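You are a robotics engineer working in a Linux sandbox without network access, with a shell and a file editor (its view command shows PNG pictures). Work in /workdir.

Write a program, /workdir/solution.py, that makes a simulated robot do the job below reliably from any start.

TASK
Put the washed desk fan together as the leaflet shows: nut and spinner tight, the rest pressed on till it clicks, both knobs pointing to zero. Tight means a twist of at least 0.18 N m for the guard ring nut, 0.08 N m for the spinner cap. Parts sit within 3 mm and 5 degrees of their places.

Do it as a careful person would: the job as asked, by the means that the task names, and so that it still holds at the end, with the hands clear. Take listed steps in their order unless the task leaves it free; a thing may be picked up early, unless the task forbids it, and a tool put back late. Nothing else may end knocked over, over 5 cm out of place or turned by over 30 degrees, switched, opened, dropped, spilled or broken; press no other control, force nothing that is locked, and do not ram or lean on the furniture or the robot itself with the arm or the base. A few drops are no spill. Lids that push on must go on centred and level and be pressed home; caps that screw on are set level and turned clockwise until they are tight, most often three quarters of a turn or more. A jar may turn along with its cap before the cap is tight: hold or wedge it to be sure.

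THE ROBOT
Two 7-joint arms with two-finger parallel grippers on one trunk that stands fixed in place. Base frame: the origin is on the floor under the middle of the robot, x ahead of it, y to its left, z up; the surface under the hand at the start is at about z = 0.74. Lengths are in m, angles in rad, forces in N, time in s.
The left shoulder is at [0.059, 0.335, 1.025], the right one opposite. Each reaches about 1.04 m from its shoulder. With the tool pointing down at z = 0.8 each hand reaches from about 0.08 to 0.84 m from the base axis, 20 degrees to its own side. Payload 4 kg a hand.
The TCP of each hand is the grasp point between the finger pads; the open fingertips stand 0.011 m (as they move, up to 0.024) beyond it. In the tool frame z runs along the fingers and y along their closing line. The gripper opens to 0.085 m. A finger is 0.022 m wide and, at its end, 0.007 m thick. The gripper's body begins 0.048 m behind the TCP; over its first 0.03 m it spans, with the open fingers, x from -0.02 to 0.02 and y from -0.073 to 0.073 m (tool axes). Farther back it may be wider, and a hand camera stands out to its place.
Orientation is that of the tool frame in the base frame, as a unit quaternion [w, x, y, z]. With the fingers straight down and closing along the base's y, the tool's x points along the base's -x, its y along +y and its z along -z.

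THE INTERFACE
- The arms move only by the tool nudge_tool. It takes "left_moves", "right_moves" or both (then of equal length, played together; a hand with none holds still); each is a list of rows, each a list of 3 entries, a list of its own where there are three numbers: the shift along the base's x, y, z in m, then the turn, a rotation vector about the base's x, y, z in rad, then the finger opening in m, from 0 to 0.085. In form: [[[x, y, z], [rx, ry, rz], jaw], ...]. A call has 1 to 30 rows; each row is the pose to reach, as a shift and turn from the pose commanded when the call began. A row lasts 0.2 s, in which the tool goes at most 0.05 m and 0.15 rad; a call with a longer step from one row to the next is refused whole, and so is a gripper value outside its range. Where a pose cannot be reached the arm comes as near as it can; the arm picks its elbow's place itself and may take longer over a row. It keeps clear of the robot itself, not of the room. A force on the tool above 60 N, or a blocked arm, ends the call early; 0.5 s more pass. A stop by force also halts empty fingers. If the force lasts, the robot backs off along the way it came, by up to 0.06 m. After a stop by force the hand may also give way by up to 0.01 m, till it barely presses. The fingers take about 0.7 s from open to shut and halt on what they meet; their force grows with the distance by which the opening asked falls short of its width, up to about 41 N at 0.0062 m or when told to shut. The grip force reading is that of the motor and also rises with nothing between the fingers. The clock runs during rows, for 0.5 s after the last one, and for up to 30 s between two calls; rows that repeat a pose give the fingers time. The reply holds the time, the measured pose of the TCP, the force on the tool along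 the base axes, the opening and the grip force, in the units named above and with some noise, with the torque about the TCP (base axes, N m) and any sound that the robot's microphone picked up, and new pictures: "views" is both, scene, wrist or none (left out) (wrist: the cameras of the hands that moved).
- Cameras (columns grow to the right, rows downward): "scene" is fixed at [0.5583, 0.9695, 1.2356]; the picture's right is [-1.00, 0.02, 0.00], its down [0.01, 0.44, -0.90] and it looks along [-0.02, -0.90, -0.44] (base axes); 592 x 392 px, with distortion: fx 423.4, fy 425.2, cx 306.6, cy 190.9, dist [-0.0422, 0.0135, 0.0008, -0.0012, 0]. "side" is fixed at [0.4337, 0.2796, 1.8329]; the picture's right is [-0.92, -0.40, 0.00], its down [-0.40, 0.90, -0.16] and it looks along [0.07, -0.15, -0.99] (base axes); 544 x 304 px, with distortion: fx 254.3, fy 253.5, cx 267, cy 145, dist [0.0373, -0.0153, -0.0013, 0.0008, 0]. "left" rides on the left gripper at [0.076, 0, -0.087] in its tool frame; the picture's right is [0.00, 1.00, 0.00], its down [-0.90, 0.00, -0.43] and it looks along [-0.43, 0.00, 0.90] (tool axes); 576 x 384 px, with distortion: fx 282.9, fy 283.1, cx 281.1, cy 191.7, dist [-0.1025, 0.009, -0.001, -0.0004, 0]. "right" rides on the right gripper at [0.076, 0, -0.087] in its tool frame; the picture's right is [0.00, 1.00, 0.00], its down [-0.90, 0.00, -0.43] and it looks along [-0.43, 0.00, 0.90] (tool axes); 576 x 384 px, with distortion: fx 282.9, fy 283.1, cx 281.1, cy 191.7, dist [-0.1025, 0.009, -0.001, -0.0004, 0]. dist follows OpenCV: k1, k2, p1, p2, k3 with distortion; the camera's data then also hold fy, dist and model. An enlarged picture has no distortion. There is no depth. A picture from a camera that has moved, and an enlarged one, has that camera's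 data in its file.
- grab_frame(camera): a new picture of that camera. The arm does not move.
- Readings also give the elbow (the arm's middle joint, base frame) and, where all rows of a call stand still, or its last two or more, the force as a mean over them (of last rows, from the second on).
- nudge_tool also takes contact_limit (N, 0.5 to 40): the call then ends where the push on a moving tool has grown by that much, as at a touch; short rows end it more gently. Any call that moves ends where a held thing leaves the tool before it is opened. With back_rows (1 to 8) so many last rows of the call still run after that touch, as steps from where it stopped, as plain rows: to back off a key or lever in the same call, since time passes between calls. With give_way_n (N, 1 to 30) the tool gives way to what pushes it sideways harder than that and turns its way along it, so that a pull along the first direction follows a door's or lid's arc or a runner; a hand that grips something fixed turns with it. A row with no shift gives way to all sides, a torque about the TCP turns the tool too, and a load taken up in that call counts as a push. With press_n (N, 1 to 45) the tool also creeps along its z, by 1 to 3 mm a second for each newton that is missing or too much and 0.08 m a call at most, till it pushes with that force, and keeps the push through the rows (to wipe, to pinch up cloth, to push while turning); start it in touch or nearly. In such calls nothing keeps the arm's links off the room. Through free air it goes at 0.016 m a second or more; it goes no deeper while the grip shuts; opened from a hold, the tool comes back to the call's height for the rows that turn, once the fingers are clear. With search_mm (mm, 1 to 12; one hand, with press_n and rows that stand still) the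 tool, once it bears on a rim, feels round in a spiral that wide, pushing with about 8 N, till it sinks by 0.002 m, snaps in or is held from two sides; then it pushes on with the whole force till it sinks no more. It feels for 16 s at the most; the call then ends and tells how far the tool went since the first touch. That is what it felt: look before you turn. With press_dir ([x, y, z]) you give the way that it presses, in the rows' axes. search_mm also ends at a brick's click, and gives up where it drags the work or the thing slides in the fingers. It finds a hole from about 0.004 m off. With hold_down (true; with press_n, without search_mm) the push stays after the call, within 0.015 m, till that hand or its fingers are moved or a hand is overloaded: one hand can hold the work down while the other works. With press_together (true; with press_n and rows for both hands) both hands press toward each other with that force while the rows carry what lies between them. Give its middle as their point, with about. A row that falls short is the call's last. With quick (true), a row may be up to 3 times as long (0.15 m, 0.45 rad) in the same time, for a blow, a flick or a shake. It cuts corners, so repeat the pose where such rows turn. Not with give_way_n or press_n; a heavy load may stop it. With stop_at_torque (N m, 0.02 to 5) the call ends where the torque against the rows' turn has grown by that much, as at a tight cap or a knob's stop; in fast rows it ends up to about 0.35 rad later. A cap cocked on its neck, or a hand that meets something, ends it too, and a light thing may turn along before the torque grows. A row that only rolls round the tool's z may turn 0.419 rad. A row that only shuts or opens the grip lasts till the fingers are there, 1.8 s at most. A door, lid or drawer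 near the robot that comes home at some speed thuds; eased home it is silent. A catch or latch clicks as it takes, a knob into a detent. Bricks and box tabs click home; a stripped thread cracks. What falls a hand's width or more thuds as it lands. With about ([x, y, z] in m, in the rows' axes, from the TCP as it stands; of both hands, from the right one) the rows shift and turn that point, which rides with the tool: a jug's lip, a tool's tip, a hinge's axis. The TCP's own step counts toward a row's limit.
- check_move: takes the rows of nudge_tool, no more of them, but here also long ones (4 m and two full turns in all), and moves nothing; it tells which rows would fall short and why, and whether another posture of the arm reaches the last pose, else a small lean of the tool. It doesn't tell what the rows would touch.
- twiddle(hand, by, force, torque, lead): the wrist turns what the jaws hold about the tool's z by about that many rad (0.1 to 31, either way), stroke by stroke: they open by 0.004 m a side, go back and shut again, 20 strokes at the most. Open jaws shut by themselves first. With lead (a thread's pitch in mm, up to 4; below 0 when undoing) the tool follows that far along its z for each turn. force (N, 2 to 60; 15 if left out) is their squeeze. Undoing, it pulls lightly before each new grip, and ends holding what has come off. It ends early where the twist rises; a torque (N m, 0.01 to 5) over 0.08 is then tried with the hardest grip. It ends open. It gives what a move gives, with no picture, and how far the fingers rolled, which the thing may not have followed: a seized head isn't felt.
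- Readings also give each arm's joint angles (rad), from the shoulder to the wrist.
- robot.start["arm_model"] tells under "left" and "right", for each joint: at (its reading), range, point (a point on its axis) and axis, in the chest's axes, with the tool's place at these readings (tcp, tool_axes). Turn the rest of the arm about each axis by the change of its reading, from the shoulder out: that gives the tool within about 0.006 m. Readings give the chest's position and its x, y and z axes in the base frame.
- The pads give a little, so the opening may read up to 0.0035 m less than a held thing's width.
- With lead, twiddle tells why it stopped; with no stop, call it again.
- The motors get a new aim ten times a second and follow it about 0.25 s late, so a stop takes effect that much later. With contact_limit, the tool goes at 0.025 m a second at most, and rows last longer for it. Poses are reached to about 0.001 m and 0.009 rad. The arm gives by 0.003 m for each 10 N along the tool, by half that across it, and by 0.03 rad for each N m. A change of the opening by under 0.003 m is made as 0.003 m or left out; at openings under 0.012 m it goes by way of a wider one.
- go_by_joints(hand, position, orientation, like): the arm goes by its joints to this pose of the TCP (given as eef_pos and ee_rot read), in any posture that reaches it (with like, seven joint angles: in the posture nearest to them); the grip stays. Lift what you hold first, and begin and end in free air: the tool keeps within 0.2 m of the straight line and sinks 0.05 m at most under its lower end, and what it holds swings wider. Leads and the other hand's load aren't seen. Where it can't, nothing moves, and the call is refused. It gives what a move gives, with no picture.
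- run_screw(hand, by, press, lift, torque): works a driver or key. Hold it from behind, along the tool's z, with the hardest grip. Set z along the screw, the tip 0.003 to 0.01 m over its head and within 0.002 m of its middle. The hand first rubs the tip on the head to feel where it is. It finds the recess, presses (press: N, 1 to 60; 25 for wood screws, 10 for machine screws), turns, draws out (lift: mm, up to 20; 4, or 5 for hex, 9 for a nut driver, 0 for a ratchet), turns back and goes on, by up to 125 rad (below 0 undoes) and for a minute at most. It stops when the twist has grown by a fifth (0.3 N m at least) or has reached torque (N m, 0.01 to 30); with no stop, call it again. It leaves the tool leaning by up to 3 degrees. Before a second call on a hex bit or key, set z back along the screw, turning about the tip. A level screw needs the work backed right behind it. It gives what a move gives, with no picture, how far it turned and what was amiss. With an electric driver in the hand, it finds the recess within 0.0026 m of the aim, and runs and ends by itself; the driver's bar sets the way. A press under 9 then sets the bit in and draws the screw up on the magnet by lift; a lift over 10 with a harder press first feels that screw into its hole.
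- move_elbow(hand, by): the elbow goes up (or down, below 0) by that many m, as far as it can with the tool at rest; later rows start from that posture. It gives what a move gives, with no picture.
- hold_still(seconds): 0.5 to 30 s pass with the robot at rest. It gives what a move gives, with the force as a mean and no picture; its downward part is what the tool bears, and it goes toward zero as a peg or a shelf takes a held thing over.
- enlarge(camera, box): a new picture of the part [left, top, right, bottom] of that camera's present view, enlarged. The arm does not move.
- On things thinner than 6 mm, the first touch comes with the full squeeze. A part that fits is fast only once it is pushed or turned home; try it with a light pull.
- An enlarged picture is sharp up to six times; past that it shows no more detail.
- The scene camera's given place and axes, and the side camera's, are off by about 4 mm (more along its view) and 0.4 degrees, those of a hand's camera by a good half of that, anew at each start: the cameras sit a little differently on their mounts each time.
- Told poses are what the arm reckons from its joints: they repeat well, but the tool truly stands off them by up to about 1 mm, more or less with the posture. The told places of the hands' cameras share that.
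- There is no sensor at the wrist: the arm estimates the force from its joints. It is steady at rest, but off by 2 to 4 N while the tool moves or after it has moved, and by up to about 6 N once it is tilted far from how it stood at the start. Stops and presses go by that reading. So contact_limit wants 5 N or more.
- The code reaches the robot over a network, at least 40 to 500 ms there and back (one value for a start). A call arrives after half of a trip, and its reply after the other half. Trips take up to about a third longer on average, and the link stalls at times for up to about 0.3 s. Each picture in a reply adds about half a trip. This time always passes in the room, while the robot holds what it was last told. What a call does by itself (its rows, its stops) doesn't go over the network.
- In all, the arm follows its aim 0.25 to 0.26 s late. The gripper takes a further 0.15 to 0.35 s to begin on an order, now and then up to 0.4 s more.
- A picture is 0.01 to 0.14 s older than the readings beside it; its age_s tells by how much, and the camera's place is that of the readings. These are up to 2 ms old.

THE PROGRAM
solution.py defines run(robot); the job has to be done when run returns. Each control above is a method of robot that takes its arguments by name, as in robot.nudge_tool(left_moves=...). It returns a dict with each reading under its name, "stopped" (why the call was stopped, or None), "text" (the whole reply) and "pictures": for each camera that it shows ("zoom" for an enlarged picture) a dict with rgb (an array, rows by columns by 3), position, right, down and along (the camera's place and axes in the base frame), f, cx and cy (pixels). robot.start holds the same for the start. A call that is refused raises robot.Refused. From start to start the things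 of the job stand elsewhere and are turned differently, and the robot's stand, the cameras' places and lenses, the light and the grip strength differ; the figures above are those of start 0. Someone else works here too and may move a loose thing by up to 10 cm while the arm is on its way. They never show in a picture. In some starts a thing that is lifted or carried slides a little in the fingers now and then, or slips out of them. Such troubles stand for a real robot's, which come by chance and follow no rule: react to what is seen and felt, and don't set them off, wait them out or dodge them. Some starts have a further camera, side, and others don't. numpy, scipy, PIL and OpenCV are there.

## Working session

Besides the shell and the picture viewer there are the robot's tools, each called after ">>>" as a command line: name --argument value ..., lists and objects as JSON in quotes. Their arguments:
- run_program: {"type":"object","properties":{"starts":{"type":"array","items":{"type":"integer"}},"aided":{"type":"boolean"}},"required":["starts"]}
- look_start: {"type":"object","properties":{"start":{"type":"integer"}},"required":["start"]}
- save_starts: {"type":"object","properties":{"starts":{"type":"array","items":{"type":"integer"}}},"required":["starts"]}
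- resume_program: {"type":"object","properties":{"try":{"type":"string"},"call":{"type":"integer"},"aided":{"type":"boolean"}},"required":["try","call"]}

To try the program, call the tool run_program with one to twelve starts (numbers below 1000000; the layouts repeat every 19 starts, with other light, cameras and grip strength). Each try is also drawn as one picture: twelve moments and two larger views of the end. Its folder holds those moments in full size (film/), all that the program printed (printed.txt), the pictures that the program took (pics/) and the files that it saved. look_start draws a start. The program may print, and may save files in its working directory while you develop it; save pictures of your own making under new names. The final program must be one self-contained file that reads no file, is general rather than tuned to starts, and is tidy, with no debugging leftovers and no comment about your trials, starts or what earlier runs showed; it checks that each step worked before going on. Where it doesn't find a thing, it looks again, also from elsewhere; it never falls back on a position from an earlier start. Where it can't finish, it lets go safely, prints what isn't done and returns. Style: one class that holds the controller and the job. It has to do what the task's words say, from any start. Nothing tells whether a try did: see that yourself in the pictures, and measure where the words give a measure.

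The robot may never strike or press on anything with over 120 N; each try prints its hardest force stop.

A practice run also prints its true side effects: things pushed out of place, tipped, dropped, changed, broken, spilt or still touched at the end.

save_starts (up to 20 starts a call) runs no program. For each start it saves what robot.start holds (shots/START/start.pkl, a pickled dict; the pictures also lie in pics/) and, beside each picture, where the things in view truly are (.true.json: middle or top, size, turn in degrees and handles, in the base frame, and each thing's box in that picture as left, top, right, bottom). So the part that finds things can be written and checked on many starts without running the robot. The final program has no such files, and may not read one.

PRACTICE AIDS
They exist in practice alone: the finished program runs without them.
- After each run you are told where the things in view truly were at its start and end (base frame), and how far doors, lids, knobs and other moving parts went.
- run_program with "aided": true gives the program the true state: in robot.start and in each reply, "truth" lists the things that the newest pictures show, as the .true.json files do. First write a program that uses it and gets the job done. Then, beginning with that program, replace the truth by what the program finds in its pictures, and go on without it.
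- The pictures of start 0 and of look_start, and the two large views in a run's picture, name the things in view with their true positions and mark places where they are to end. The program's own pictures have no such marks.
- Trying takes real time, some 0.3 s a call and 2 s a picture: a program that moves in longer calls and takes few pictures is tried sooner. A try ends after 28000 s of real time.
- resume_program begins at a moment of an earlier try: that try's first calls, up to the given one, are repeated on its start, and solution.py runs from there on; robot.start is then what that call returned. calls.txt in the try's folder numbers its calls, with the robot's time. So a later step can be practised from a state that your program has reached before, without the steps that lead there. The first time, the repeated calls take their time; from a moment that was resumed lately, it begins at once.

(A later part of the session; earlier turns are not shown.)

```bash
cd /workdir && ls && ls dev && cat build.sh && wc -l src/*.py && diff dev/a_head_v2.py src/a_head.py; diff dev/b_class_v2.py src/b_class.py
```

```text
base.py
build.sh
dev
exp1.py
mont.py
pics
runs
shots
show.py
solution.py
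src
start0
truth.py
vis0.py
a_head_v2.py
b_class_v2.py
bundle.pkl
col.py
collect.py
cover.py
det.py
drops.py
ed.py
ev.sh
f.sh
final_v1.py
final_v2.py
fit.py
holds.py
inject.py
knobturn.py
ld.py
mc.py
plan_test.py
plans.py
poses.py
refit.py
show.py
showp.py
t1.py
t2.py
t3.py
t4.py
t_pose.py
t_stray.py
x_dropdata.py
x_drops.py
x_guard.py
x_motor.py
x_press.py
x_under.py
x_upto_nut.py
xb.sh
#!/bin/bash
cd /workdir
cat src/a_head.py src/b_class.py > src/final.py
if [ "$1" = final ]; then cp src/final.py solution.py; else cat src/final.py src/dev_hooks.py $2 > solution.py; fi
python3 -c "import solution" && wc -l solution.py
   576 src/a_head.py
   931 src/b_class.py
    79 src/dev_hooks.py
  1507 src/final.py
  3093 total
6a7
> from contextlib import suppress
31c32
< HEAD_BOTTOM, PITCH = .865, .001
---
> MOTOR_BOTTOM, HEAD_BOTTOM, PITCH = .812, .865, .001
172a174,186
> def stand_off(width, depth, lean):
>     """How far the TCP stands behind and over a part's top when the pads' ends reach to depth, centred on it."""
>     tip, cos, sin = tip_length(width), np.cos(lean), abs(np.sin(lean))
>     breadth = min(.022, depth / 2 / max(sin, .01)) / cos
>     behind = tip * sin - .011 * cos + (breadth - depth * sin / cos) / 2
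>     return np.sign(lean) * behind, tip * cos + .011 * sin - depth
> 
> 
> def slanted(axes):
>     """Whether the hand leans so that it has to come in along its fingers."""
>     return not -.1 < lean_of(axes) < .5
> 
> 
174,175c188,189
<     """From where the hand comes to a grasp: from above or, leaning back, along its fingers."""
<     return .05 * UP if axes[2, 0] > -.1 else -.14 * axes[:, 2]
---
>     """From where the hand comes to a grasp."""
>     return -.14 * axes[:, 2] if slanted(axes) else .05 * UP
394c408
<     """The middle and the top's direction of a shape near centre, and the share of it that lies on edges."""
---
>     """The middle and the top's direction of a shape near centre, and its share on edges in each picture."""
400c414
<     return middle, frame[:, 2], np.mean([edge_share(pic, shape, middle, frame) for pic in pics])
---
>     return middle, frame[:, 2], [edge_share(pic, shape, middle, frame) for pic in pics]
131c131
<         """Bring the hand to its side of the table, and the arm to its plain posture."""
---
>         """Bring the hand to its side of the table; the arm is straightened out even if it sticks on the way."""
134,138c134,141
<         if apart(self.tcp(hand), spot) > .02:
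<             self.travel(hand, spot, axes)
<         if self.contorted(hand):
<             self.call('go_by_joints', hand=hand, position=spot.tolist(), like=[0, .3, 0, 1.5, 0, 1.2, 0],
<                       orientation=np.roll(Rotation.from_matrix(axes).as_quat(), 1).tolist())
---
>         try:
>             if np.linalg.norm(self.tcp(hand) - spot) > .025:
>                 self.travel(hand, spot, axes)
>         finally:
>             if self.contorted(hand) and self.tcp(hand)[2] > 1.05:
>                 with suppress(self.robot.Refused):
>                     self.call('go_by_joints', hand=hand, position=spot.tolist(), like=[0, .3, 0, 1.5, 0, 1.2, 0],
>                               orientation=np.roll(Rotation.from_matrix(axes).as_quat(), 1).tolist())
169a173,178
>     def motor_posts(self):
>         """The motor, its shaft and the two arms of its yoke."""
>         yoke = self.axis + np.outer([-.043, .043], about_z(self.yaw)[:2, 0])
>         return np.vstack([posts_at(self.axis, .034, .87, MOTOR_BOTTOM),
>                           posts_at(self.axis, .014, SHAFT_TOP, MOTOR_BOTTOM), posts_at(yoke, .015, .87)])
> 
172,173c181
<         yoke = self.axis + np.outer([-.045, .045], about_z(self.yaw)[:2, 0])
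<         posts = [posts_at(self.axis, .034, .87), posts_at(self.axis, .014, SHAFT_TOP), posts_at(yoke, .016, .87)]
---
>         posts = [self.motor_posts()]
393,395c401,402
<             over = tip_length(grip.width) * np.cos(lean) + .011 * abs(np.sin(lean)) - depth
<             point = top + about_z(bearing) @ [-np.tan(lean) * (over + depth / 2), side * grip.offset, over]
<             axes = attitude(bearing, lean)
---
>             behind, over = stand_off(grip.width, depth, lean)
>             point, axes = top + about_z(bearing) @ [-behind, side * grip.offset, over], attitude(bearing, lean)
401c408,410
<             room = min(clearance(points + .003 * UP, posts, lean < 0), clearance(points + way_in(axes), posts))
---
>             way = np.outer(np.arange(0, .6, .1) if slanted(axes) else 0, way_in(axes)) + .003 * UP
>             at_start = clearance(points + way_in(axes), posts)
>             room = min(at_start, *(clearance(points + step, posts, slanted(axes)) for step in way))
404c413
<             if cost < best[0]:
---
>             if cost < best[0] and at_start > 0:
451d459
<         del self.strays[name]
453a462
>         del self.strays[name]
485c494
<         """Set the held part down on a free spot of a tray."""
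---
>         """Set the held part down on a free spot of a tray. A leaning hand stays twisted to the side it is on."""
489c498,499
<         for spot, twist in product(GRID[::10, ::10].reshape(-1, 2), (0, -1.5, 1.5)):
---
>         side = np.copysign(1.5, twist_of(hand, self.tcp(hand), self.axes(hand)))
>         for spot, twist in product(GRID[::10, ::10].reshape(-1, 2), (0, side, -side)):
493c503,504
<                 cost = (strain(hand, point + .06 * UP, axes) + 3 * (nearer_hand(spot) != fitter)
---
>                 cost = (strain(hand, point + .06 * UP, axes) + 4 * abs(lean_of(axes) * (twist - side))
>                         + 3 * (nearer_hand(spot) != fitter)
565c576,579
<         """Fit a part's shape near a point; returns how well it fits, its middle and the way its top faces."""
---
>         """Fit a part's shape near a point; returns how well it fits, its middle and the way its top faces.
> 
>         A picture in which the motor hides it speaks neither for nor against the fit.
>         """
568,571c582,587
<         middle, up, share = find_pose(pics, part.shape, guess)
<         in_base = middle[2] < HEAD_BOTTOM and clearance(middle[None], self.fan_posts()) < 0
<         if in_base or middle[2] < self.floor(middle) + .002:
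<             share = 0
---
>         middle, up, shares = find_pose(pics, part.shape, guess)
>         low = middle[2] < HEAD_BOTTOM
>         hidden = [low and clearance(np.linspace(middle, pic['position']), self.motor_posts(), True) < 0 for pic in pics]
>         floor = PLATE_TOP if inside(middle, PLATE, self.axis, self.yaw) else self.floor(middle)
>         buried = middle[2] < floor + .002 or (low and clearance(middle[None], self.fan_posts(), True) < 0)
>         share = 0 if buried else np.where(hidden, .5, shares).mean()
578c594,595
<         weights = weights * ((LEVELS < HEAD_BOTTOM)[:, None, None] | (apart(GRID, self.axis) < .09))
---
>         on_head = apart(GRID, self.axis) < (.045 if name in PINS else .09)
>         weights = weights * ((LEVELS < HEAD_BOTTOM)[:, None, None] | on_head)
609c626,627
<         hold = self.plan_grasp(SimpleNamespace(name=name, hand=hand), grip, top, (*LEANS, -.3, -.6), demerit)
---
>         leans = (*LEANS, -.3, -.6) + ((.75, -.85, 1.05) if PLATE_TOP < middle[2] < MOTOR_BOTTOM else ())
>         hold = self.plan_grasp(SimpleNamespace(name=name, hand=hand), grip, top, leans, demerit)
871a890
>             self.take_turn(self.hold.hand)
```

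```bash
cd /workdir && cat dev/x_under.py; cat dev/xb.sh; cat dev/ev.sh; cat src/dev_hooks.py
```

```text
# ---- put parts on the plate under the overhangs (practice only) ----
def _rng(robot): return np.random.default_rng(int(abs(robot.start['pictures']['scene']['position'][0]) * 1e4) + int(robot.start['pictures']['scene']['rgb'].sum() % 1000))
def _hide(s, rng, name):
    part = PARTS[name]; hand, top, _ = s.locate(name)
    for k in range(400):
        l = rng.uniform(PLATE[0] + .012, PLATE[1] - .012)
        dy = np.hypot(max(abs(abs(l[0]) - .039) - .005, 0), max(abs(l[1]) - .015, 0))
        if not (dy > part.radius + .003 and np.hypot(*l) < (.045 if name in PINS else .075)): continue
        goal = np.r_[s.axis + about_z(s.yaw)[:2, :2] @ l, PLATE_TOP + part.height]
        posts = s.obstacles(name); body = hand_points(part.width + .012, part.width); best = (0,)
        for lean, b in product((-.6, .75, -.85, 1.05), np.arange(20) * np.pi / 10):
            bh, ov = stand_off(part.width, part.depth, lean); p = goal + about_z(b) @ [-bh, 0, ov]; ax = attitude(b, lean)
            if max(strain(hand, p + w, ax) for w in (0, 1.2 * way_in(ax))) < 1.2:
                pts = p + body @ ax.T
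                best = max(best, (min(clearance(pts + .004 * UP, posts, True), clearance(pts + way_in(ax), posts)), lean, ax), key=lambda x: x[0])
        if best[0] > .002: break
    else: return _log(s, 'INJECT none', name)
    _, lean, ax = best
    hold = s.plan_grasp(SimpleNamespace(name=name, hand=hand), part, top, (np.clip(lean, -.6, .6),), lambda h: 3 * abs(twist_of(hand, top, h.level) - np.copysign(1.5, twist_of(hand, goal, ax))))
    s.grasp(hold, part, top)
    p = goal - ax @ hold.top
    s.travel(hand, p + way_in(ax), ax); s.glide(hand, p + .008 * UP, ax, touch=8)
    s.hold = None; s.grip(hand, part.width + .012); s.glide(hand, p + way_in(ax) + .008 * UP, ax, pace=.02)
    _log(s, 'INJECT under', name, l, 'lean', lean)
    s.strays[name] = np.r_[s.place(name), .95]
    raise RuntimeError('hid ' + name)
def run(robot):
    s = _CUR[0] = Dev(robot); rng = _rng(robot); seen = set(); t0 = _time.process_time(); fit0 = s.fit
    def fit(name):
        if name not in seen:
            seen.add(name)
            if name in HIDE: _hide(s, rng, name)
        return fit0(name)
    def attempt(step, *a):
        last = 0; n = 0
        for tries in range(30):
            try:
                if tries: s.recover()
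                return step(*a)
            except (RuntimeError, robot.Refused) as e:
                print('Trouble:', str(e)[:90]); n = n + 1 if last == len(s.done) else 1; last = len(s.done)
                if n > 3: break
        raise RuntimeError('too much')
    s.fit, s.screw, s.attempt = fit, lambda name: None, attempt
    try: s.run()
    except BaseException: _LOG.append(_tb.format_exc()); print(_tb.format_exc()[-500:])
    finally:
        _log(s, 'cpu %.0f' % (_time.process_time() - t0)); open('log.txt', 'w').write('\n'.join(_LOG) + '\n'); _pk.dump(_REC, open('rec.pkl', 'wb'))
HIDE = ('speed knob', 'timer knob', 'ring nut', 'spinner', 'hub cover')
#!/bin/bash
cd /workdir; echo "$1" > /tmp/p.py; cat dev/inject.py dev/x_drops.py /tmp/p.py > /tmp/xx.py; ./build.sh x /tmp/xx.py
#!/bin/bash
# ev.sh RUN : recovery events
grep -E 'DROPPED|INJECT|FOUND|pose\[|!!|> (hand_over|take_off)|thud' /workdir/runs/$1/log.txt | sed -E 's/RuntimeError//; s/([0-9]\.[0-9]{3})[0-9]+/\1/g; s/  +/ /g' | grep -v 'slipped out' | grep -v FOUND | cut -c1-${W:-150}


# ---------------- DEV HOOKS ----------------
import pickle as _pk, time as _time, traceback as _tb, builtins as _bi
_LOG = []; _REC = []; _TRUTH = {}
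np.set_printoptions(precision=4, suppress=True, linewidth=250)
def _log(s, *a): _LOG.append('%6.1f #%d ' % (s.readings['time_s'], s.ncalls) + ' '.join(str(x) for x in a))
_NAMES = {'rear guard': 'rear fan guard', 'ring nut': 'guard ring nut', 'rotor': 'fan rotor', 'spinner': 'spinner cap', 'front guard': 'front fan guard'}
_fit = fit_outline
_CUR = [None]
def fit_outline(pic, outline, centre, span, **kw):
    r = _fit(pic, outline, centre, span); s = _CUR[0]
    who = [f.name for f in _tb.extract_stack()[:-1] if f.name not in ('w', 'measure')][-1]
    nm = next((n for n, p in PARTS.items() if p.outline is outline), 'disc' if outline is DISC else 'boss' if outline is BOSS else 'setknob')
    _log(s, '    fit[%d]' % len(_REC), who, nm, np.round(r[0], 4), 'd', np.round((r[0] - centre) * 1e3, 1), 'share %.2f' % r[1])
    _REC.append(dict(pic=dict(pic, rgb=cv2.imencode('.jpg', pic['rgb'], [1, 95])[1]), outline=outline, centre=centre, span=span, kw=kw, r=r, who=who, nm=nm))
    return r
_fp = find_pose
def _pack(pic): return dict(pic, rgb=cv2.imencode('.jpg', pic['rgb'], [1, 97, 7, 0x111111])[1])
def find_pose(pics, shape, centre):
    r = _fp(pics, shape, centre); s = _CUR[0]; t = _TRUTH.get(_NAMES.get(s.sought, s.sought))
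    _log(s, '    pose[%d]' % len(_REC), 'guess', centre, '->', r[0], 'tilt %.0f share %.2f' % (np.degrees(np.arccos(r[1][2])), np.mean(r[2])), np.round(r[2], 2), *(('TRUE', t['centre'], t['tilt']) if t else ()))
    _REC.append(dict(pics=[_pack(p) for p in pics], centre=centre, r=r, who='pose', nm=s.sought, t=t))
    return r
_sl = stray_likeness
def stray_likeness(pics, part):
    s = _CUR[0]; _log(s, '    stray[%d]' % len(_REC))
    _REC.append(dict(pics=[_pack(p) for p in pics], who='stray', nm=s.sought, spot=s.strays[s.sought], axis=s.axis, yaw=s.yaw, trays=s.trays, placed=list(s.placed), truth=dict(_TRUTH), t=_TRUTH.get(_NAMES.get(s.sought, s.sought))))
    return _sl(pics, part)
class Dev(FanAssembler):
    ncalls = 0
    def call(s, control, **a):
        try: r = FanAssembler.call(s, control, **a); s.ncalls += 1
        except s.robot.Refused as e: _log(s, '!! REFUSED', control, e); raise
        if control in ('move_elbow', 'go_by_joints'): _log(s, '  POSTURE', control, np.round(r[a['hand'] + '_joint angles'], 1), s.tcp(a['hand']), r['stopped'])
        for l in r['text'].splitlines():
            if 'heard' in l: _log(s, '  ***', l)
        h = a.get('hand') or ('left' if 'left_moves' in a else 'right')
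        if control in ('nudge_tool', 'twiddle'):
            opt = {k: v for k, v in a.items() if 'moves' not in k and k != 'hand'}
            extra = {k: r[k] for k in ('fingers rolled', 'strokes') if k in r}
            _log(s, '      .', h, s.tcp(h), 'F', r[h + '_force'], 'Tz', r[h + '_wrist_torque'][2], 'gap', s.gap(h), 'q', np.round(r[h + '_joint angles'][2:], 1), opt or '', extra or '', ('STOP ' + r['stopped'][:150]) if r['stopped'] else '')
        tr = r.get('truth')
        for t in (tr['things'] if isinstance(tr, dict) else tr or []): _TRUTH[t['name']] = t
        return r
def _wrap(name):
    f = getattr(FanAssembler, name)
    def w(s, *a, **k):
        _log(s, '>', name, *[x for x in a if isinstance(x, (str, int, float))])
        if name == 'search': s.sought = a[0]
        try: r = f(s, *a, **k)
        except Exception as e:
            if not getattr(e, 'logged', 0): e.logged = 1; _log(s, '!!', name, repr(e))
            raise
        if name == 'plan_grasp': _log(s, '  plan lean %.2f twist %.2f' % (np.arcsin(r.level[2, 0]), twist_of(r.hand, a[2], r.level)), 'top', r.top)
        if name == 'search' and r:
            t = _TRUTH.get(_NAMES.get(a[0], a[0]), {}); _log(s, '  FOUND', a[0], r[0], 'tilt %.0f' % np.degrees(np.arccos(r[1][2])), 'r %.3f' % apart(r[0], s.axis), 'TRUE', t.get('centre'), t.get('tilt'))
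        if name == 'calibrate': _log(s, '  mount', {h: np.round(v * 1e3, 1) for h, v in s.mount_error.items()})
        if name in ('find_fan', 'sight_place'): _log(s, '  axis', s.axis, 'yaw %.1f' % np.degrees(s.yaw))
        if name == 'survey': _log(s, '  trays', s.trays)
        if name == 'check_hold': _log(s, '  hold', s.hold.top, 'lean %.3f' % np.arcsin(s.hold.level[2, 0]))
        if name == 'check_hold' and _NAMES.get(s.hold.name, s.hold.name) in _TRUTH:
            t = _TRUTH[_NAMES.get(s.hold.name, s.hold.name)]; h = s.hold.hand
            _log(s, '  TRUE hold', np.round((np.array(t['centre']) + PARTS[s.hold.name].height / 2 * UP - s.tcp(h)) @ s.axes(h) * 1e3, 1), 'tilt', t['tilt'], 'yaw', t['yaw'], 'mine %.1f' % np.degrees(wrap(s.hold.pointer - bearing_of(s.hold.level) + bearing_of(s.axes(h)) - np.pi / 2)))
        if name == 'inspect' and a[1] in PINS: _log(s, '  pointer err %.1f' % np.degrees(wrap((pointer_angle(r.pic, r.top) or 9) - np.pi / 2 - s.yaw)))
        if name == 'insert': _log(s, '  proud %.1f' % (((s.tcp(s.hold.hand) + s.axes(s.hold.hand) @ s.hold.top)[2] - PARTS[a[0]].rest) * 1e3), 'off', np.round(((s.tcp(s.hold.hand) + s.axes(s.hold.hand) @ s.hold.top)[:2] - s.place(a[0])) * 1e3, 1))
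        if name == 'fit':
            for n in (_NAMES.get(a[0], a[0]), 'desk fan base'):
                if n in _TRUTH: _log(s, '  TRUE', n, *[_TRUTH[n][k] for k in ('centre', 'yaw', 'tilt', 'foot_top_z')])
        return r
    setattr(Dev, name, w)
for _n in ('survey find_fan calibrate shift_base fit pick plan_grasp check_hold sight_place insert push press screw tighten inspect put_down recover release search fetch hand_over point_to_zero take_off').split():
    if hasattr(FanAssembler, _n): _wrap(_n)
def run(robot):
    s = _CUR[0] = Dev(robot); t = _time.process_time()
    try: s.run()
    except BaseException: _LOG.append(_tb.format_exc()); print(_tb.format_exc()[-700:])
    finally:
        _log(s, 'cpu %.0f' % (_time.process_time() - t)); open('log.txt', 'w').write('\n'.join(_LOG) + '\n'); _pk.dump(_REC, open('rec.pkl', 'wb'))
```

```bash
cd /workdir && sed -n 1,300p src/a_head.py
```

```text
"""Put the desk fan together in the order of its leaflet, seeing with the two hand cameras.

Lengths are in m, angles in rad, forces in N, all in the robot's base frame. A part's position is
the middle of its top. A hand's bearing is the direction in which its camera stands out, its lean
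swings the fingers toward the camera's side, and its twist is the bearing as seen from the shoulder.
"""
from contextlib import suppress
from functools import lru_cache, partial
from itertools import product
from types import SimpleNamespace

import cv2
import numpy as np
from scipy.optimize import least_squares
from scipy.spatial.transform import Rotation

UP = np.array([0., 0., 1.])
TABLE, TRAY_FLOOR, TRAY_RIM = .740, .744, .751
TRAY_HALF = np.array([.158, .128])
CELL = .002
GRID = np.stack(np.meshgrid(np.arange(.2, .9, CELL), np.arange(-.66, .72, CELL), indexing='ij'), -1)

SIDE, OTHER = {'left': 1, 'right': -1}, {'left': 'right', 'right': 'left'}
SHOULDER = {hand: np.array([.06, .33 * side, 1.025]) for hand, side in SIDE.items()}
WRIST, FOLDED, REACH, MOST_TWIST, OPEN = .3095, .27, .722, 2.5, .085
LEANS = (0., .15, .3, .42)
CAMERA = np.array([.0755, 0, -.087])
CAMERA_AXES = np.array([[0, -.9026, -.4305], [1, 0, 0], [0, -.4305, .9026]])

# The base, measured from the motor's axis; its y runs from the knobs' edge toward the motor.
PLATE, PLATE_TOP, BOSS_TOP, SHAFT_TOP = np.array([[-.0775, -.13], [.0775, .07]]), .770, .888, .930
MOTOR_BOTTOM, HEAD_BOTTOM, PITCH = .812, .865, .001
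LEVELS = np.array([.757, .785, .81, .885, .905, .925, .945, .965])
PINS = {'speed knob': (-.04, -.095), 'timer knob': (.04, -.095)}

# An outline is what shows of an upright thing from above: profiles of (radius, height over its top).
# A shape is a part's whole section from top to underside: (radius, height over its middle). Both in mm.
DISC = [[(16., 0)]]
SET_KNOB = [[(13., 0), (13.6, -.5), (13.75, -1.5), (16., -17)]]
BOSS = [[(13.3, 0)], [(7., 4)], [(3., 42)]]
KNOB = dict(
    height=.017, radius=.014, width=.0277, depth=.013, entry=.796, rest=.787, seat=.787, fix='press',
    outline=[[(13., 0), (13.6, -.5), (13.75, -1.5), (13.85, -16.5)]],
    shape=[(13.6, 8), (13.9, -8.5), (3.2, -7.6)])

# In the leaflet's order. The fingertips grip at `depth` under a part's top, at `offset` from its
# axis; `flipped` tells the grip when it lies upside down. Its top stands at `entry` as it meets its
# mate, at `rest` once on it, and at `seat` when home. Its round `face` shows its `hue`.
PARTS = {name: SimpleNamespace(**{'offset': 0, 'aside': 0, 'face': spec['radius'], 'flipped': {}, **spec})
         for name, spec in {
    'speed knob': dict(KNOB, hue='blue'),
    'timer knob': dict(KNOB, hue='orange'),
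    'rear guard': dict(
        height=.036, radius=.08, width=.004, depth=.013, entry=.924, rest=.906, seat=.906, fix='lay',
        hue='plain', face=.0314, offset=.0785,
        outline=[[(14.2, -33.1)], [(31.4, -33.1)], [(79.85, 0)]],
        shape=[(14.2, -15), (31.4, -15), (80, 18), (31.4, -18), (14.2, -18)]),
    'ring nut': dict(
        height=.014, radius=.023, width=.0458, depth=.011, entry=.902, rest=.893, seat=.887, fix='screw',
        hue='plain', torque=.2,
        outline=[[(22.9, 0), (22.9, -14)], [(13.8, 0)]],
        shape=[(13.8, 7), (22.9, 7), (22.9, -7), (13.8, -7)]),
    'rotor': dict(
        height=.028, radius=.065, width=.038, depth=.009, entry=.958, rest=.920, seat=.920, fix='lay',
        hue='blue', aside=.1, flipped=dict(depth=.006),
        outline=[[(19., 0)], [(3.25, 0)]],
        shape=[(3.25, 14), (19, 14), (65.5, -6), (19, -14), (3.3, -13)]),
    'spinner': dict(
        height=.016, radius=.014, width=.0278, depth=.013, entry=.946, rest=.939, seat=.936, fix='screw',
        hue='plain', torque=.125,
        outline=[[(12., -.3), (14.03, -4.5), (14., -16)]],
        shape=[(12, 7.7), (14, 3), (14, -8), (3.3, -7.5)]),
    'front guard': dict(
        height=.055, radius=.084, width=.0482, depth=.0085, entry=.961, rest=.9545, seat=.9545, fix='press',
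        hue='green', face=.024, aside=.1, flipped=dict(width=.008, depth=.011, offset=.0805),
        outline=[[(24.1, 0)], [(18.15, 0)]],
        shape=[(18.15, 27.5), (24.1, 27.5), (83.8, -15), (83.8, -27.5), (23.8, 12.5)]),
    'hub cover': dict(
        height=.018, radius=.024, width=.0476, depth=.0095, entry=.9725, rest=.966, seat=.966, fix='press',
        hue='yellow', aside=.1, flipped=dict(depth=.015),
        outline=[[(23.65, -2), (23.65, -11.5)]],
        shape=[(23.65, 7.5), (23.65, -3), (18, -9)]),
}.items()}


# Geometry

def wrap(angle):
    return (angle + np.pi) % (2 * np.pi) - np.pi


def spin(vector):
    return Rotation.from_rotvec(vector).as_matrix()


def turn_of(matrix):
    return Rotation.from_matrix(matrix).as_rotvec()


def about_z(angle):
    cos, sin = np.cos(angle), np.sin(angle)
    return np.array([[cos, -sin, 0], [sin, cos, 0], [0, 0, 1]])


def direction(vector):
    return np.arctan2(vector[1], vector[0])


def apart(a, b):
    """Level distance between points."""
    return np.linalg.norm(np.asarray(a)[..., :2] - np.asarray(b)[..., :2], axis=-1)


def spokes(count):
    angles = np.arange(count) * 2 * np.pi / count
    return np.c_[np.cos(angles), np.sin(angles), np.zeros(count)]


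def attitude(bearing, lean=0.):
    return about_z(bearing) @ spin([0, -lean, 0]) @ np.diag([1., -1., -1.])


def bearing_of(axes):
    return direction(axes[:, 1]) + np.pi / 2


def lean_of(axes, up=UP):
    return np.arctan2(up @ axes[:, 0], -up @ axes[:, 2])


def heading(hand, point):
    return direction(np.asarray(point)[:2] - SHOULDER[hand][:2])


def nearer_hand(point):
    return min(SIDE, key=lambda hand: apart(point, SHOULDER[hand]))


def twist_of(hand, point, axes):
    return wrap(bearing_of(axes) - heading(hand, point))


def within_reach(hand, point, axes):
    """The point itself, or the nearest one at its height that the tool reaches in this attitude."""
    wrist = point - WRIST * axes[:, 2] - SHOULDER[hand]
    least, most = np.sqrt(np.maximum(np.square([FOLDED, REACH]) - wrist[2] ** 2, 0)) / np.hypot(*wrist[:2])
    return point + wrist * [1, 1, 0] * (np.clip(1, least, most) - 1)


def strain(hand, point, axes):
    """How awkward a pose is for the arm; infinite if it is out of reach."""
    twist = abs(twist_of(hand, point, axes))
    stretch = np.linalg.norm(point - WRIST * axes[:, 2] - SHOULDER[hand])
    if twist > MOST_TWIST or not FOLDED < stretch < REACH:
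        return np.inf
    return .3 * twist + 3 * max(0, twist - 1.8) + 30 * max(0, stretch - REACH + .03, FOLDED + .07 - stretch)


def tip_length(gap):
    """How far the fingertips stand beyond the TCP at this opening."""
    return np.sqrt(.05715 ** 2 - (gap / 2 - .00538) ** 2) - .0324


def hand_points(opening, gap):
    """Corners of the fingers, body and camera in the tool frame, while closing down to gap."""
    points = [(x, side * y, tip_length(gap) - height)
              for side, x, height in product((-1, 1), (-.011, 0, .011), (0, .006, .012, .025, .05))
              for y in (gap / 2, opening / 2 + .003, opening / 2 + .008 + .45 * height)]
    points += [(x, side * min(.073, opening / 2 + .04), -.048) for x in (-.02, .02) for side in (-1, 1)]
    points += [*product((.055, .1), (-.03, 0, .03), [-.07]), *product([-.062], (-.02, 0, .02), [-.095])]
    return np.vstack([points] + [spokes(12) * .043 - back * UP for back in (.078, .105, .135, .17)])


def stand_off(width, depth, lean):
    """How far the TCP stands behind and over a part's top when the pads' ends reach to depth, centred on it."""
    tip, cos, sin = tip_length(width), np.cos(lean), abs(np.sin(lean))
    breadth = min(.022, depth / 2 / max(sin, .01)) / cos
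    behind = tip * sin - .011 * cos + (breadth - depth * sin / cos) / 2
    return np.sign(lean) * behind, tip * cos + .011 * sin - depth


def slanted(axes):
    """Whether the hand leans so that it has to come in along its fingers."""
    return not -.1 < lean_of(axes) < .5


def way_in(axes):
    """From where the hand comes to a grasp."""
    return -.14 * axes[:, 2] if slanted(axes) else .05 * UP


def clearance(points, posts, below=False):
    """Least gap between the points and upright posts, given as rows of x, y, radius, top and bottom.

    The room below a post counts as free only if that is asked for.
    """
    posts = posts[apart(posts, points.mean(0)) < posts[:, 2] + .2]
    gaps = np.maximum(apart(points[:, None], posts) - posts[:, 2], points[:, 2:] - posts[:, 3])
    return (np.maximum(gaps, posts[:, 4] - points[:, 2:]) if below else gaps).min(initial=.1)


def rectangle(corners, centre, angle):
    """Points along the edge of a rectangle that is turned about its origin and set at centre."""
    (x0, y0), (x1, y1) = corners
    ends = np.array([(x0, y0), (x1, y0), (x1, y1), (x0, y1), (x0, y0)])
    edge = np.vstack([np.linspace(a, b, int(apart(a, b) / .006)) for a, b in zip(ends, ends[1:])])
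    return centre + edge @ about_z(angle)[:2, :2].T


def inside(points, corners, centre, angle, margin=0.):
    local = (np.asarray(points)[..., :2] - centre) @ about_z(angle)[:2, :2]
    return ((local > corners[0] - margin) & (local < corners[1] + margin)).all(-1)


def posts_at(spots, radius, top, bottom=0.):
    spots = np.atleast_2d(spots)[:, :2]
    return np.c_[spots, np.tile([radius, top, bottom], (len(spots), 1))]


# Pictures

def project(pic, points):
    rays = points - pic['position']
    depth = np.maximum(rays @ pic['along'], 1e-3)
    u, v = rays @ pic['right'] / depth, rays @ pic['down'] / depth
    if 'dist' in pic:
        k1, k2, p1, p2, k3 = pic['dist']
        r2 = u * u + v * v
        k = 1 + r2 * (k1 + r2 * (k2 + r2 * k3))
        u, v = (u * k + 2 * p1 * u * v + p2 * (r2 + 2 * u * u),
                v * k + p1 * (r2 + 2 * v * v) + 2 * p2 * u * v)
    return np.stack([pic['cx'] + pic['f'] * u, pic['cy'] + pic.get('fy', pic['f']) * v], -1)


def remount(pic, error):
    """The picture with its camera shifted and turned by a mounting error, in the camera's axes."""
    axes = np.column_stack([pic['right'], pic['down'], pic['along']])
    right, down, along = (axes @ spin(error[3:])).T
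    return dict(pic, position=pic['position'] + axes @ error[:3], right=right, down=down, along=along)


def pixels_per_metre(pic, point):
    return pic['f'] / ((point - pic['position']) @ pic['along'])


def tones(rgb):
    """Blue against red, green against both, and lightness, on a log scale."""
    red, green, blue = np.moveaxis(np.log(rgb.astype(np.float32) + 8), -1, 0)
    return np.dstack([blue - red, green - (red + blue) / 2, (red + green + blue) / 3])


def weighted(image):
    return image * np.float32([2.5, 3.5, .8])


def sample(image, pixels):
    pixels = pixels.astype(np.float32)
    return cv2.remap(image, pixels[..., 0], pixels[..., 1], cv2.INTER_LINEAR)


def ramp(value, zero, one):
    return np.clip((value - zero) / (one - zero), 0, 1)


# Measuring round things in enlarged pictures

def normals_of(pic, points, tangents):
    """A curve's normals in the picture."""
    along = project(pic, points + .01 * tangents) - project(pic, points)
    return np.c_[-along[:, 1], along[:, 0]] / np.linalg.norm(along, axis=1)[:, None]


def contour(pic, outline, centre, count):
    """Points of an outline's silhouette about its centre, and their outward normals in the picture."""
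    out, eye = spokes(count), pic['position'] - centre
    points = []
    for profile in outline:
        radius, height = np.array(profile).T / 1000
        widest = np.argmax((radius - (out @ eye)[:, None]) / (eye[2] - height), 1)
        points.append(out * radius[widest, None] + np.outer(height[widest], UP))
    points = np.vstack(points)
    return points, normals_of(pic, centre + points, np.cross(UP, points))


def edge_finder(pic, blur):
    """A function that tells, for rows of pixels, how strong an edge across each row's normal is."""
    image = cv2.GaussianBlur(weighted(tones(pic['rgb'])), (0, 0), blur) * (blur * 1.25)
    slopes = cv2.Sobel(image, -1, 1, 0, ksize=1), cv2.Sobel(image, -1, 0, 1, ksize=1)

    def strength(pixels, normals):
        gx, gy = (sample(slope, pixels) for slope in slopes)
        nx, ny = normals.T[:, :, None, None]
        return np.maximum(np.linalg.norm(gx * nx + gy * ny, axis=-1)
                          - np.linalg.norm(gx * ny - gy * nx, axis=-1), 0)
    return strength


def nearest_edges(strength, pixels, normals, width):
    """The edge that each pixel has within width along its normal, and how far that can be trusted."""
    offsets, rows = np.linspace(-1.5, 1.5, 61) * width, np.arange(len(pixels))
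```

```bash
cd /workdir && sed -n 301,580p src/a_head.py
```

```text
    edges = strength(pixels[:, None] + offsets[:, None] * normals[:, None], normals)
    best = np.clip(np.argmax(edges * np.exp(-.5 * (offsets / width) ** 2), 1), 1, 59)
    for _ in range(6):
        here = edges[rows, best]
        best = np.clip(best + (edges[rows, best + 1] > here) - (edges[rows, best - 1] > here), 1, 59)
    height = edges[rows, best]
    trust = np.sqrt(height / (height + .15)) * (height > .05) * (abs(offsets[best]) < 1.4 * width)
    return pixels + offsets[best, None] * normals, trust


def fit_outline(pic, outline, centre, span):
    """Fit a level outline near centre; returns its centre and the share of it that lies on edges."""
    scale = pixels_per_metre(pic, centre)
    step = max(.0004, 1 / scale, span / 30)
    steps = np.arange(-span, span + step / 2, step)
    shifts = np.stack(np.meshgrid(steps, steps, [0]), -1).reshape(-1, 3)
    points, normals = contour(pic, outline, centre, 72)
    edges = edge_finder(pic, max(1, .6 * step * scale))(
        project(pic, (centre + points)[:, None] + shifts), normals)
    centre = guess = centre + shifts[np.argmax((edges / (edges + .2)).mean(0))]
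    strength = edge_finder(pic, 1.5)

    def misses(middle):
        return ((project(pic, middle + points) - found) * normals).sum(1) / scale

    def residuals(middle):
        return np.r_[1000 * trust * misses(middle), (middle - guess) * [1, 1, 3]]

    for band in (.0012, .0007, .0004, .0003):
        points, normals = contour(pic, outline, centre, 120)
        found, trust = nearest_edges(strength, project(pic, centre + points), normals, max(band * scale, 1.5))
        centre = least_squares(residuals, centre, loss='cauchy', f_scale=band * 400, x_scale=.001).x
    shown = ((found > 0) & (found < pic['rgb'].shape[1::-1])).all(1)
    hits = shown & (trust > 0) & (abs(misses(centre)) < max(.0003, .8 / scale))
    return centre, hits.mean() / max(shown.mean(), .7)


def rims(pic, shape, centre, frame, count):
    """Points on those circles of a shape that face the camera, and their normals in the picture."""
    out, eye = spokes(count), (pic['position'] - centre) @ frame
    profile = np.array([(0, shape[0][1]), *shape, (0, shape[-1][1])]) / 1000
    (radius, height), (outward, upward) = profile[1:].T, np.diff(profile, axis=0).T
    facing = outward * (eye[2] - height) > upward * ((out @ eye)[:, None] - radius)
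    spoke, circle = np.nonzero(facing[:, :-1] | facing[:, 1:])
    points = (out[spoke] * radius[circle, None] + np.outer(height[circle], UP)) @ frame.T
    return points, normals_of(pic, centre + points, np.cross(frame[:, 2], points))


def underside(shape, up):
    """How far a shape reaches below its middle when its top faces this way."""
    radius, height = np.array(shape).T / 1000
    return max(radius * np.hypot(*up[:2]) - height * up[2])


def rough_poses(pics, shape, centre):
    """The best fitting poses of a shape near centre, from a search over shifts and tilts."""
    radius, height = abs(np.array(shape)).max(0) / 1000
    steps = np.arange(-.036, .0361, .0015)
    shifts = np.stack(np.meshgrid(steps[12:-12], steps[12:-12], steps[abs(steps) < height + .013]), -1)
    shifts = shifts.reshape(-1, 1, 3)
    scales = [pixels_per_metre(pic, centre) for pic in pics]
    finders = [edge_finder(pic, max(1, .0008 * scale)) for pic, scale in zip(pics, scales)]
    cells = [((project(pic, centre + shifts) - project(pic, centre)) / scale - steps[0]) / .0015
             for pic, scale in zip(pics, scales)]
    square, poses, spacing = np.dstack(np.meshgrid(steps, steps)).reshape(-1, 2), [], max(.15, .0036 / radius)
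    for tilt in np.linspace(0, np.pi, round(np.pi / spacing) + 1):
        for way in spokes(int(2 * np.pi * np.sin(tilt) / spacing) + 1):
            frame, match = spin(tilt * way), 0
            for pic, scale, strength, cell in zip(pics, scales, finders, cells):
                points, normals = rims(pic, shape, centre, frame, 20)
                edges = strength(project(pic, centre + points)[:, None] + square * scale, normals)
                match = match + sample(np.float32(edges / (edges + .15)).mean(0).reshape(len(steps), -1), cell)
            match *= centre[2] + shifts[..., 2] - underside(shape, frame[:, 2]) > TABLE - .004
            poses.append((match.max(), centre + shifts[match.argmax(), 0], frame))
    return [pose[1:] for pose in sorted(poses, key=lambda pose: -pose[0])[:4]]


def fit_pose(pics, shape, centre, frame):
    """Refine a shape's pose in several pictures; returns how strong an edge each point has, and the pose."""
    finders, scales = [edge_finder(pic, 1.5) for pic in pics], [pixels_per_metre(pic, centre) for pic in pics]

    def misses(change):
        middle, turn = centre + change[:3], spin(frame[:, :2] @ change[3:])
        return np.concatenate([((project(pic, middle + points @ turn.T) - found) * normals).sum(1) / scale
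                               for pic, scale, (points, normals), (found, _) in zip(pics, scales, drawn, edges)])

    for band in (.002, .0014, .001, .0007, .0005):
        drawn = [rims(pic, shape, centre, frame, 60) for pic in pics]
        edges = [nearest_edges(strength, project(pic, centre + points), normals, max(band * scale, 1.5))
                 for pic, scale, strength, (points, normals) in zip(pics, scales, finders, drawn)]
        trust = np.concatenate([trust for _, trust in edges])
        change = least_squares(lambda change: 1000 * trust * misses(change), np.zeros(5), loss='cauchy',
                               f_scale=band * 400, x_scale=[.001, .001, .001, .05, .05]).x
        hits = trust ** 2 * (abs(misses(change)) < .0004 + .8 / min(scales))
        centre, frame = centre + change[:3], spin(frame[:, :2] @ change[3:]) @ frame
    return hits, centre, frame


def edge_share(pic, shape, centre, frame):
    """The share of a shape's rims that lies on the strongest edges near by."""
    scale, (points, normals) = pixels_per_metre(pic, centre), rims(pic, shape, centre, frame, 60)
    offsets = np.linspace(-.003, .003, 61) * scale
    edges = edge_finder(pic, 1.5)(project(pic, centre + points)[:, None] + offsets[:, None] * normals[:, None], normals)
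    return np.mean(edges[:, abs(offsets) < .0004 * scale + .8].max(1) > np.maximum(.7 * edges.max(1), .03))


def find_pose(pics, shape, centre):
    """The middle and the top's direction of a shape near centre, and its share on edges in each picture."""
    fits = [fit_pose(pics, shape, middle, frame * [1, sign, sign])
            for middle, frame in rough_poses(pics, shape, centre) for sign in (1, -1)]
    par = .7 * max(fit[0].mean() for fit in fits)
    _, middle, frame = max(fits, key=lambda fit: (
        fit[1][2] - underside(shape, fit[2][:, 2]) > TABLE - .006, np.sum(fit[0] - par)))
    return middle, frame[:, 2], [edge_share(pic, shape, middle, frame) for pic in pics]


def pointer_angle(pic, centre):
    """Direction of the white bar on a knob, or None if it does not show."""
    whiteness = np.log(cv2.GaussianBlur(pic['rgb'].min(-1).astype(np.float32), (0, 0), 1) + 8)
    out, radii = spokes(360), np.linspace(.0045, .0115, 15)
    strips = [sample(whiteness, project(pic, centre + radii[:, None, None] * out + aside * np.cross(UP, out)))
              for aside in (-.0005, .0005, -.0022, .0022)]
    ridge = (np.minimum(*strips[:2]) - np.maximum(*strips[2:])).mean(0)
    if ridge.max() < .08:
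        return None
    angle, across = direction(np.maximum(ridge - ridge.max() / 2, 0) @ out), np.linspace(-.0024, .0024, 97)
    along, aside = about_z(angle).T[:2]
    slope = np.gradient(sample(whiteness, project(
        pic, centre + radii[:, None, None] * along + across[:, None] * aside)), axis=1)
    edges = [np.maximum(sign * slope - .4 * (sign * slope).max(1, keepdims=True), 1e-9) for sign in (1, -1)]
    middle = sum(edge @ across / edge.sum(1) for edge in edges) / 2
    return angle + np.median((middle[7:] - middle[:-7]) / (radii[7] - radii[0]))


# Finding things in wide pictures

def plan_view(pic):
    """A function that lays the picture on the grid at a height: tones against the table's, and a mask."""
    image = cv2.GaussianBlur(tones(pic['rgb']), (0, 0), .7)

    @lru_cache(None)
    def layer(height):
        points = np.dstack([GRID, np.full(GRID.shape[:2], height)])
        pixels, rays = project(pic, points), points - pic['position']
        u, v = np.moveaxis(pixels, -1, 0)
        past_fingers = (v < 226) | ((v < 340) & (abs(u - 283) < 80))
        ahead = rays @ pic['along'] > .55 * np.linalg.norm(rays, axis=-1)
        return sample(image, pixels), np.float32((u > 1) & (u < 574) & (v > 1) & past_fingers & ahead)

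    colours, shown = layer(.745)
    ground = colours[(shown > 0) & (GRID[..., 0] > .35) & (GRID[..., 0] < .8)]
    neutral = np.median(ground[ground[:, 2] >= np.percentile(ground[:, 2], 35)], 0)
    return lambda height: (layer(height)[0] - neutral, layer(height)[1])


def annulus(inner, outer):
    """An averaging kernel on the grid, and each of its cells' doubled direction."""
    cells = np.arange(-int(outer / CELL) - 1, int(outer / CELL) + 2) * CELL
    x, y = np.meshgrid(cells, cells, indexing='ij')
    radius = np.hypot(x, y)
    kernel = ramp(radius, inner - CELL / 2, inner + CELL / 2) * ramp(radius, outer + CELL / 2, outer - CELL / 2)
    return np.float32(kernel / kernel.sum()), np.float32(2 * np.arctan2(y, x))


def grain(view, height):
    """Cosine and sine of the edges' doubled direction on the grid, and where they are known."""
    colours, shown = view(height)
    gx, gy = np.gradient(weighted(colours), axis=(0, 1))
    shown = cv2.erode(shown, np.ones((3, 3)))
    weight = shown / ((gx * gx + gy * gy).sum(-1) + .03 ** 2)
    return (gx * gx - gy * gy).sum(-1) * weight, (2 * gx * gy).sum(-1) * weight, shown


HUES = {
    'blue': lambda b, g, l: ramp(b, .3, .5) * ramp(g, .2, .12),
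    'green': lambda b, g, l: ramp(g, .08, .16) * ramp(b, 0, .12),
    'orange': lambda b, g, l: ramp(b, -.22, -.4) * ramp(g + .25 * b, .03, -.03),
    'yellow': lambda b, g, l: ramp(b, -.2, -.35) * ramp(g + .25 * b, 0, .05),
    'plain': lambda b, g, l: (ramp(b, .3, .18) * ramp(b, -.45, -.3) * ramp(abs(g), .12, .07)
                              * ramp(l, -1.5, -1.1)),
    'vivid': lambda b, g, l: np.max([ramp(b, .4, .55), ramp(b, -.3, -.45), ramp(g, .08, .16)], 0),
    'cool': lambda b, g, l: b,
    'light': lambda b, g, l: l,
}


def ring_mean(view, hue, height, inner, outer, unseen=0.):
    """The mean of a hue over a ring about each cell of the grid."""
    (colours, shown), (kernel, _) = view(height), annulus(inner, outer)
    total = cv2.filter2D(np.float32(HUES[hue](*np.moveaxis(colours, -1, 0))) * shown, -1, kernel)
    share = cv2.filter2D(shown, -1, kernel)
    return np.where(share > .55, total / np.maximum(share, .1), unseen)


def roundness(view, height, radius):
    """How much of a circle about each cell of the grid lies on edges (0 to 1)."""
    cos, sin, shown = grain(view, height)
    kernel, angle = annulus(radius - .75 * CELL, radius + .75 * CELL)
    match = cv2.filter2D(cos, -1, kernel * np.cos(angle)) + cv2.filter2D(sin, -1, kernel * np.sin(angle))
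    return ramp(match / np.maximum(cv2.filter2D(shown, -1, kernel), .6), 0, .9)


def likeness(view, name):
    """For each cell of the grid, how much the picture looks like the thing standing there (0 to 1)."""
    mean, circle = partial(ring_mean, view), partial(roundness, view)
    hue = 'blue' if 'speed' in name else 'orange'
    if 'knob' in name:
        return (mean(hue, .755, 0, .011) * ramp(mean(hue, .755, .021, .028, 1), .2, .05)
                * ramp(mean('green', .755, .019, .026), .7, .3) * circle(.755, .014))
    if 'disc' in name:
        return mean(hue, .77, .005, .014) * mean('green', .77, .019, .026) * circle(.77, .016)
    if name == 'rear guard':
        return (np.sqrt(circle(.78, .079) * (circle(.747, .031) + circle(.747, .014)) / 2)
                * ramp(mean('light', .747, .017, .028) - mean('light', .755, .04, .07), -.1, .1)
                * ramp(mean('vivid', .76, 0, .08), .2, .05))
    if name == 'ring nut':
        return (ramp(mean('cool', .758, .015, .021) - mean('cool', .745, .03, .036, 9), 0, .08)
                * ramp(mean('light', .745, .03, .036) - mean('light', .751, .013, .023), -.2, .05)
                * np.sqrt(circle(.758, .023) * circle(.758, .014))
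                * ramp(mean('vivid', .752, 0, .024), .3, .1))
    if name == 'rotor':
        return (ramp(mean('blue', .76, .02, .055), .3, .6) * (1 - mean('blue', .755, .072, .085))
                * (circle(.772, .019) + circle(.772, .003) + circle(.758, .064)) / 2.2)
    if name == 'spinner':
        return (ramp(mean('cool', .758, 0, .01) - mean('cool', .745, .02, .026, 9), .02, .1)
                * ramp(mean('light', .758, 0, .01) - mean('light', .745, .02, .026), -.2, .05)
                * ramp(mean('vivid', .752, 0, .024), .25, .05) * mean('plain', .745, .02, .026)
                * circle(.755, .014))
    if name == 'front guard':
        return (mean('green', .799, 0, .022) * ramp(mean('green', .785, .034, .06), .6, .25)
                * (circle(.799, .024) + circle(.752, .084)) / 1.8)
    if name == 'hub cover':
        return mean('yellow', .757, 0, .021) * (1 - mean('yellow', .757, .031, .038)) * circle(.757, .024)
    return circle(.905, .08) * ramp(mean('vivid', .77, 0, .07), .1, .3)


def stray_likeness(pics, part):
    """For each level and cell, how much all the pictures look like the part lying there in any way."""
    scores = np.zeros((len(LEVELS), *GRID.shape[:2]))
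    counts = np.zeros_like(scores)
    for view in map(plan_view, pics):
        for level, height in enumerate(LEVELS):
            face = ring_mean(view, part.hue, height, .6 * part.face, .8 * part.face, -1)
            scores[level] += np.maximum(face, 0) * roundness(view, height, part.face)
            counts[level] += face >= 0
    return scores / np.maximum(counts, 2)


def peak(scores):
    """The best spot on the grid and its score."""
    cell = np.unravel_index(scores.argmax(), scores.shape)
    return GRID[cell], scores[cell]


def find_trays(pics):
    """Centre and turn of each rectangle with a tray's size."""
    cos, sin, shown = np.sum([grain(plan_view(pic), TRAY_RIM) for pic in pics], 0)
    cos, sin = cos / np.maximum(shown, 1), sin / np.maximum(shown, 1)
    size, (long, wide) = cos.shape[::-1], np.int_(np.round(TRAY_HALF / CELL))
    best, turns = np.zeros_like(cos), np.zeros_like(cos)
    for angle in np.radians(np.arange(-45, 46)):
        warp = cv2.getRotationMatrix2D((size[0] / 2, size[1] / 2), -np.degrees(angle), 1)
        across = cv2.warpAffine(np.float32(cos * np.cos(2 * angle) + sin * np.sin(2 * angle)), warp, size)
        ends, sides = cv2.blur(across, (115, 3)), cv2.blur(-across, (3, 145))
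        edges = [np.roll(ends, long, 0), np.roll(ends, -long, 0), np.roll(sides, wide, 1), np.roll(sides, -wide, 1)]
        match = cv2.warpAffine(np.prod(np.maximum(edges, .02), 0) ** .25, warp, size,
                               flags=cv2.INTER_LINEAR | cv2.WARP_INVERSE_MAP)
        turns[match > best] = angle
        best = np.maximum(best, match)
    trays = []
    while len(trays) < 2 and best.max() > .45:
        centre, _ = peak(best)
        trays.append((centre, float(turns.flat[best.argmax()])))
        best[apart(GRID, centre) < .25] = 0
    return trays
```

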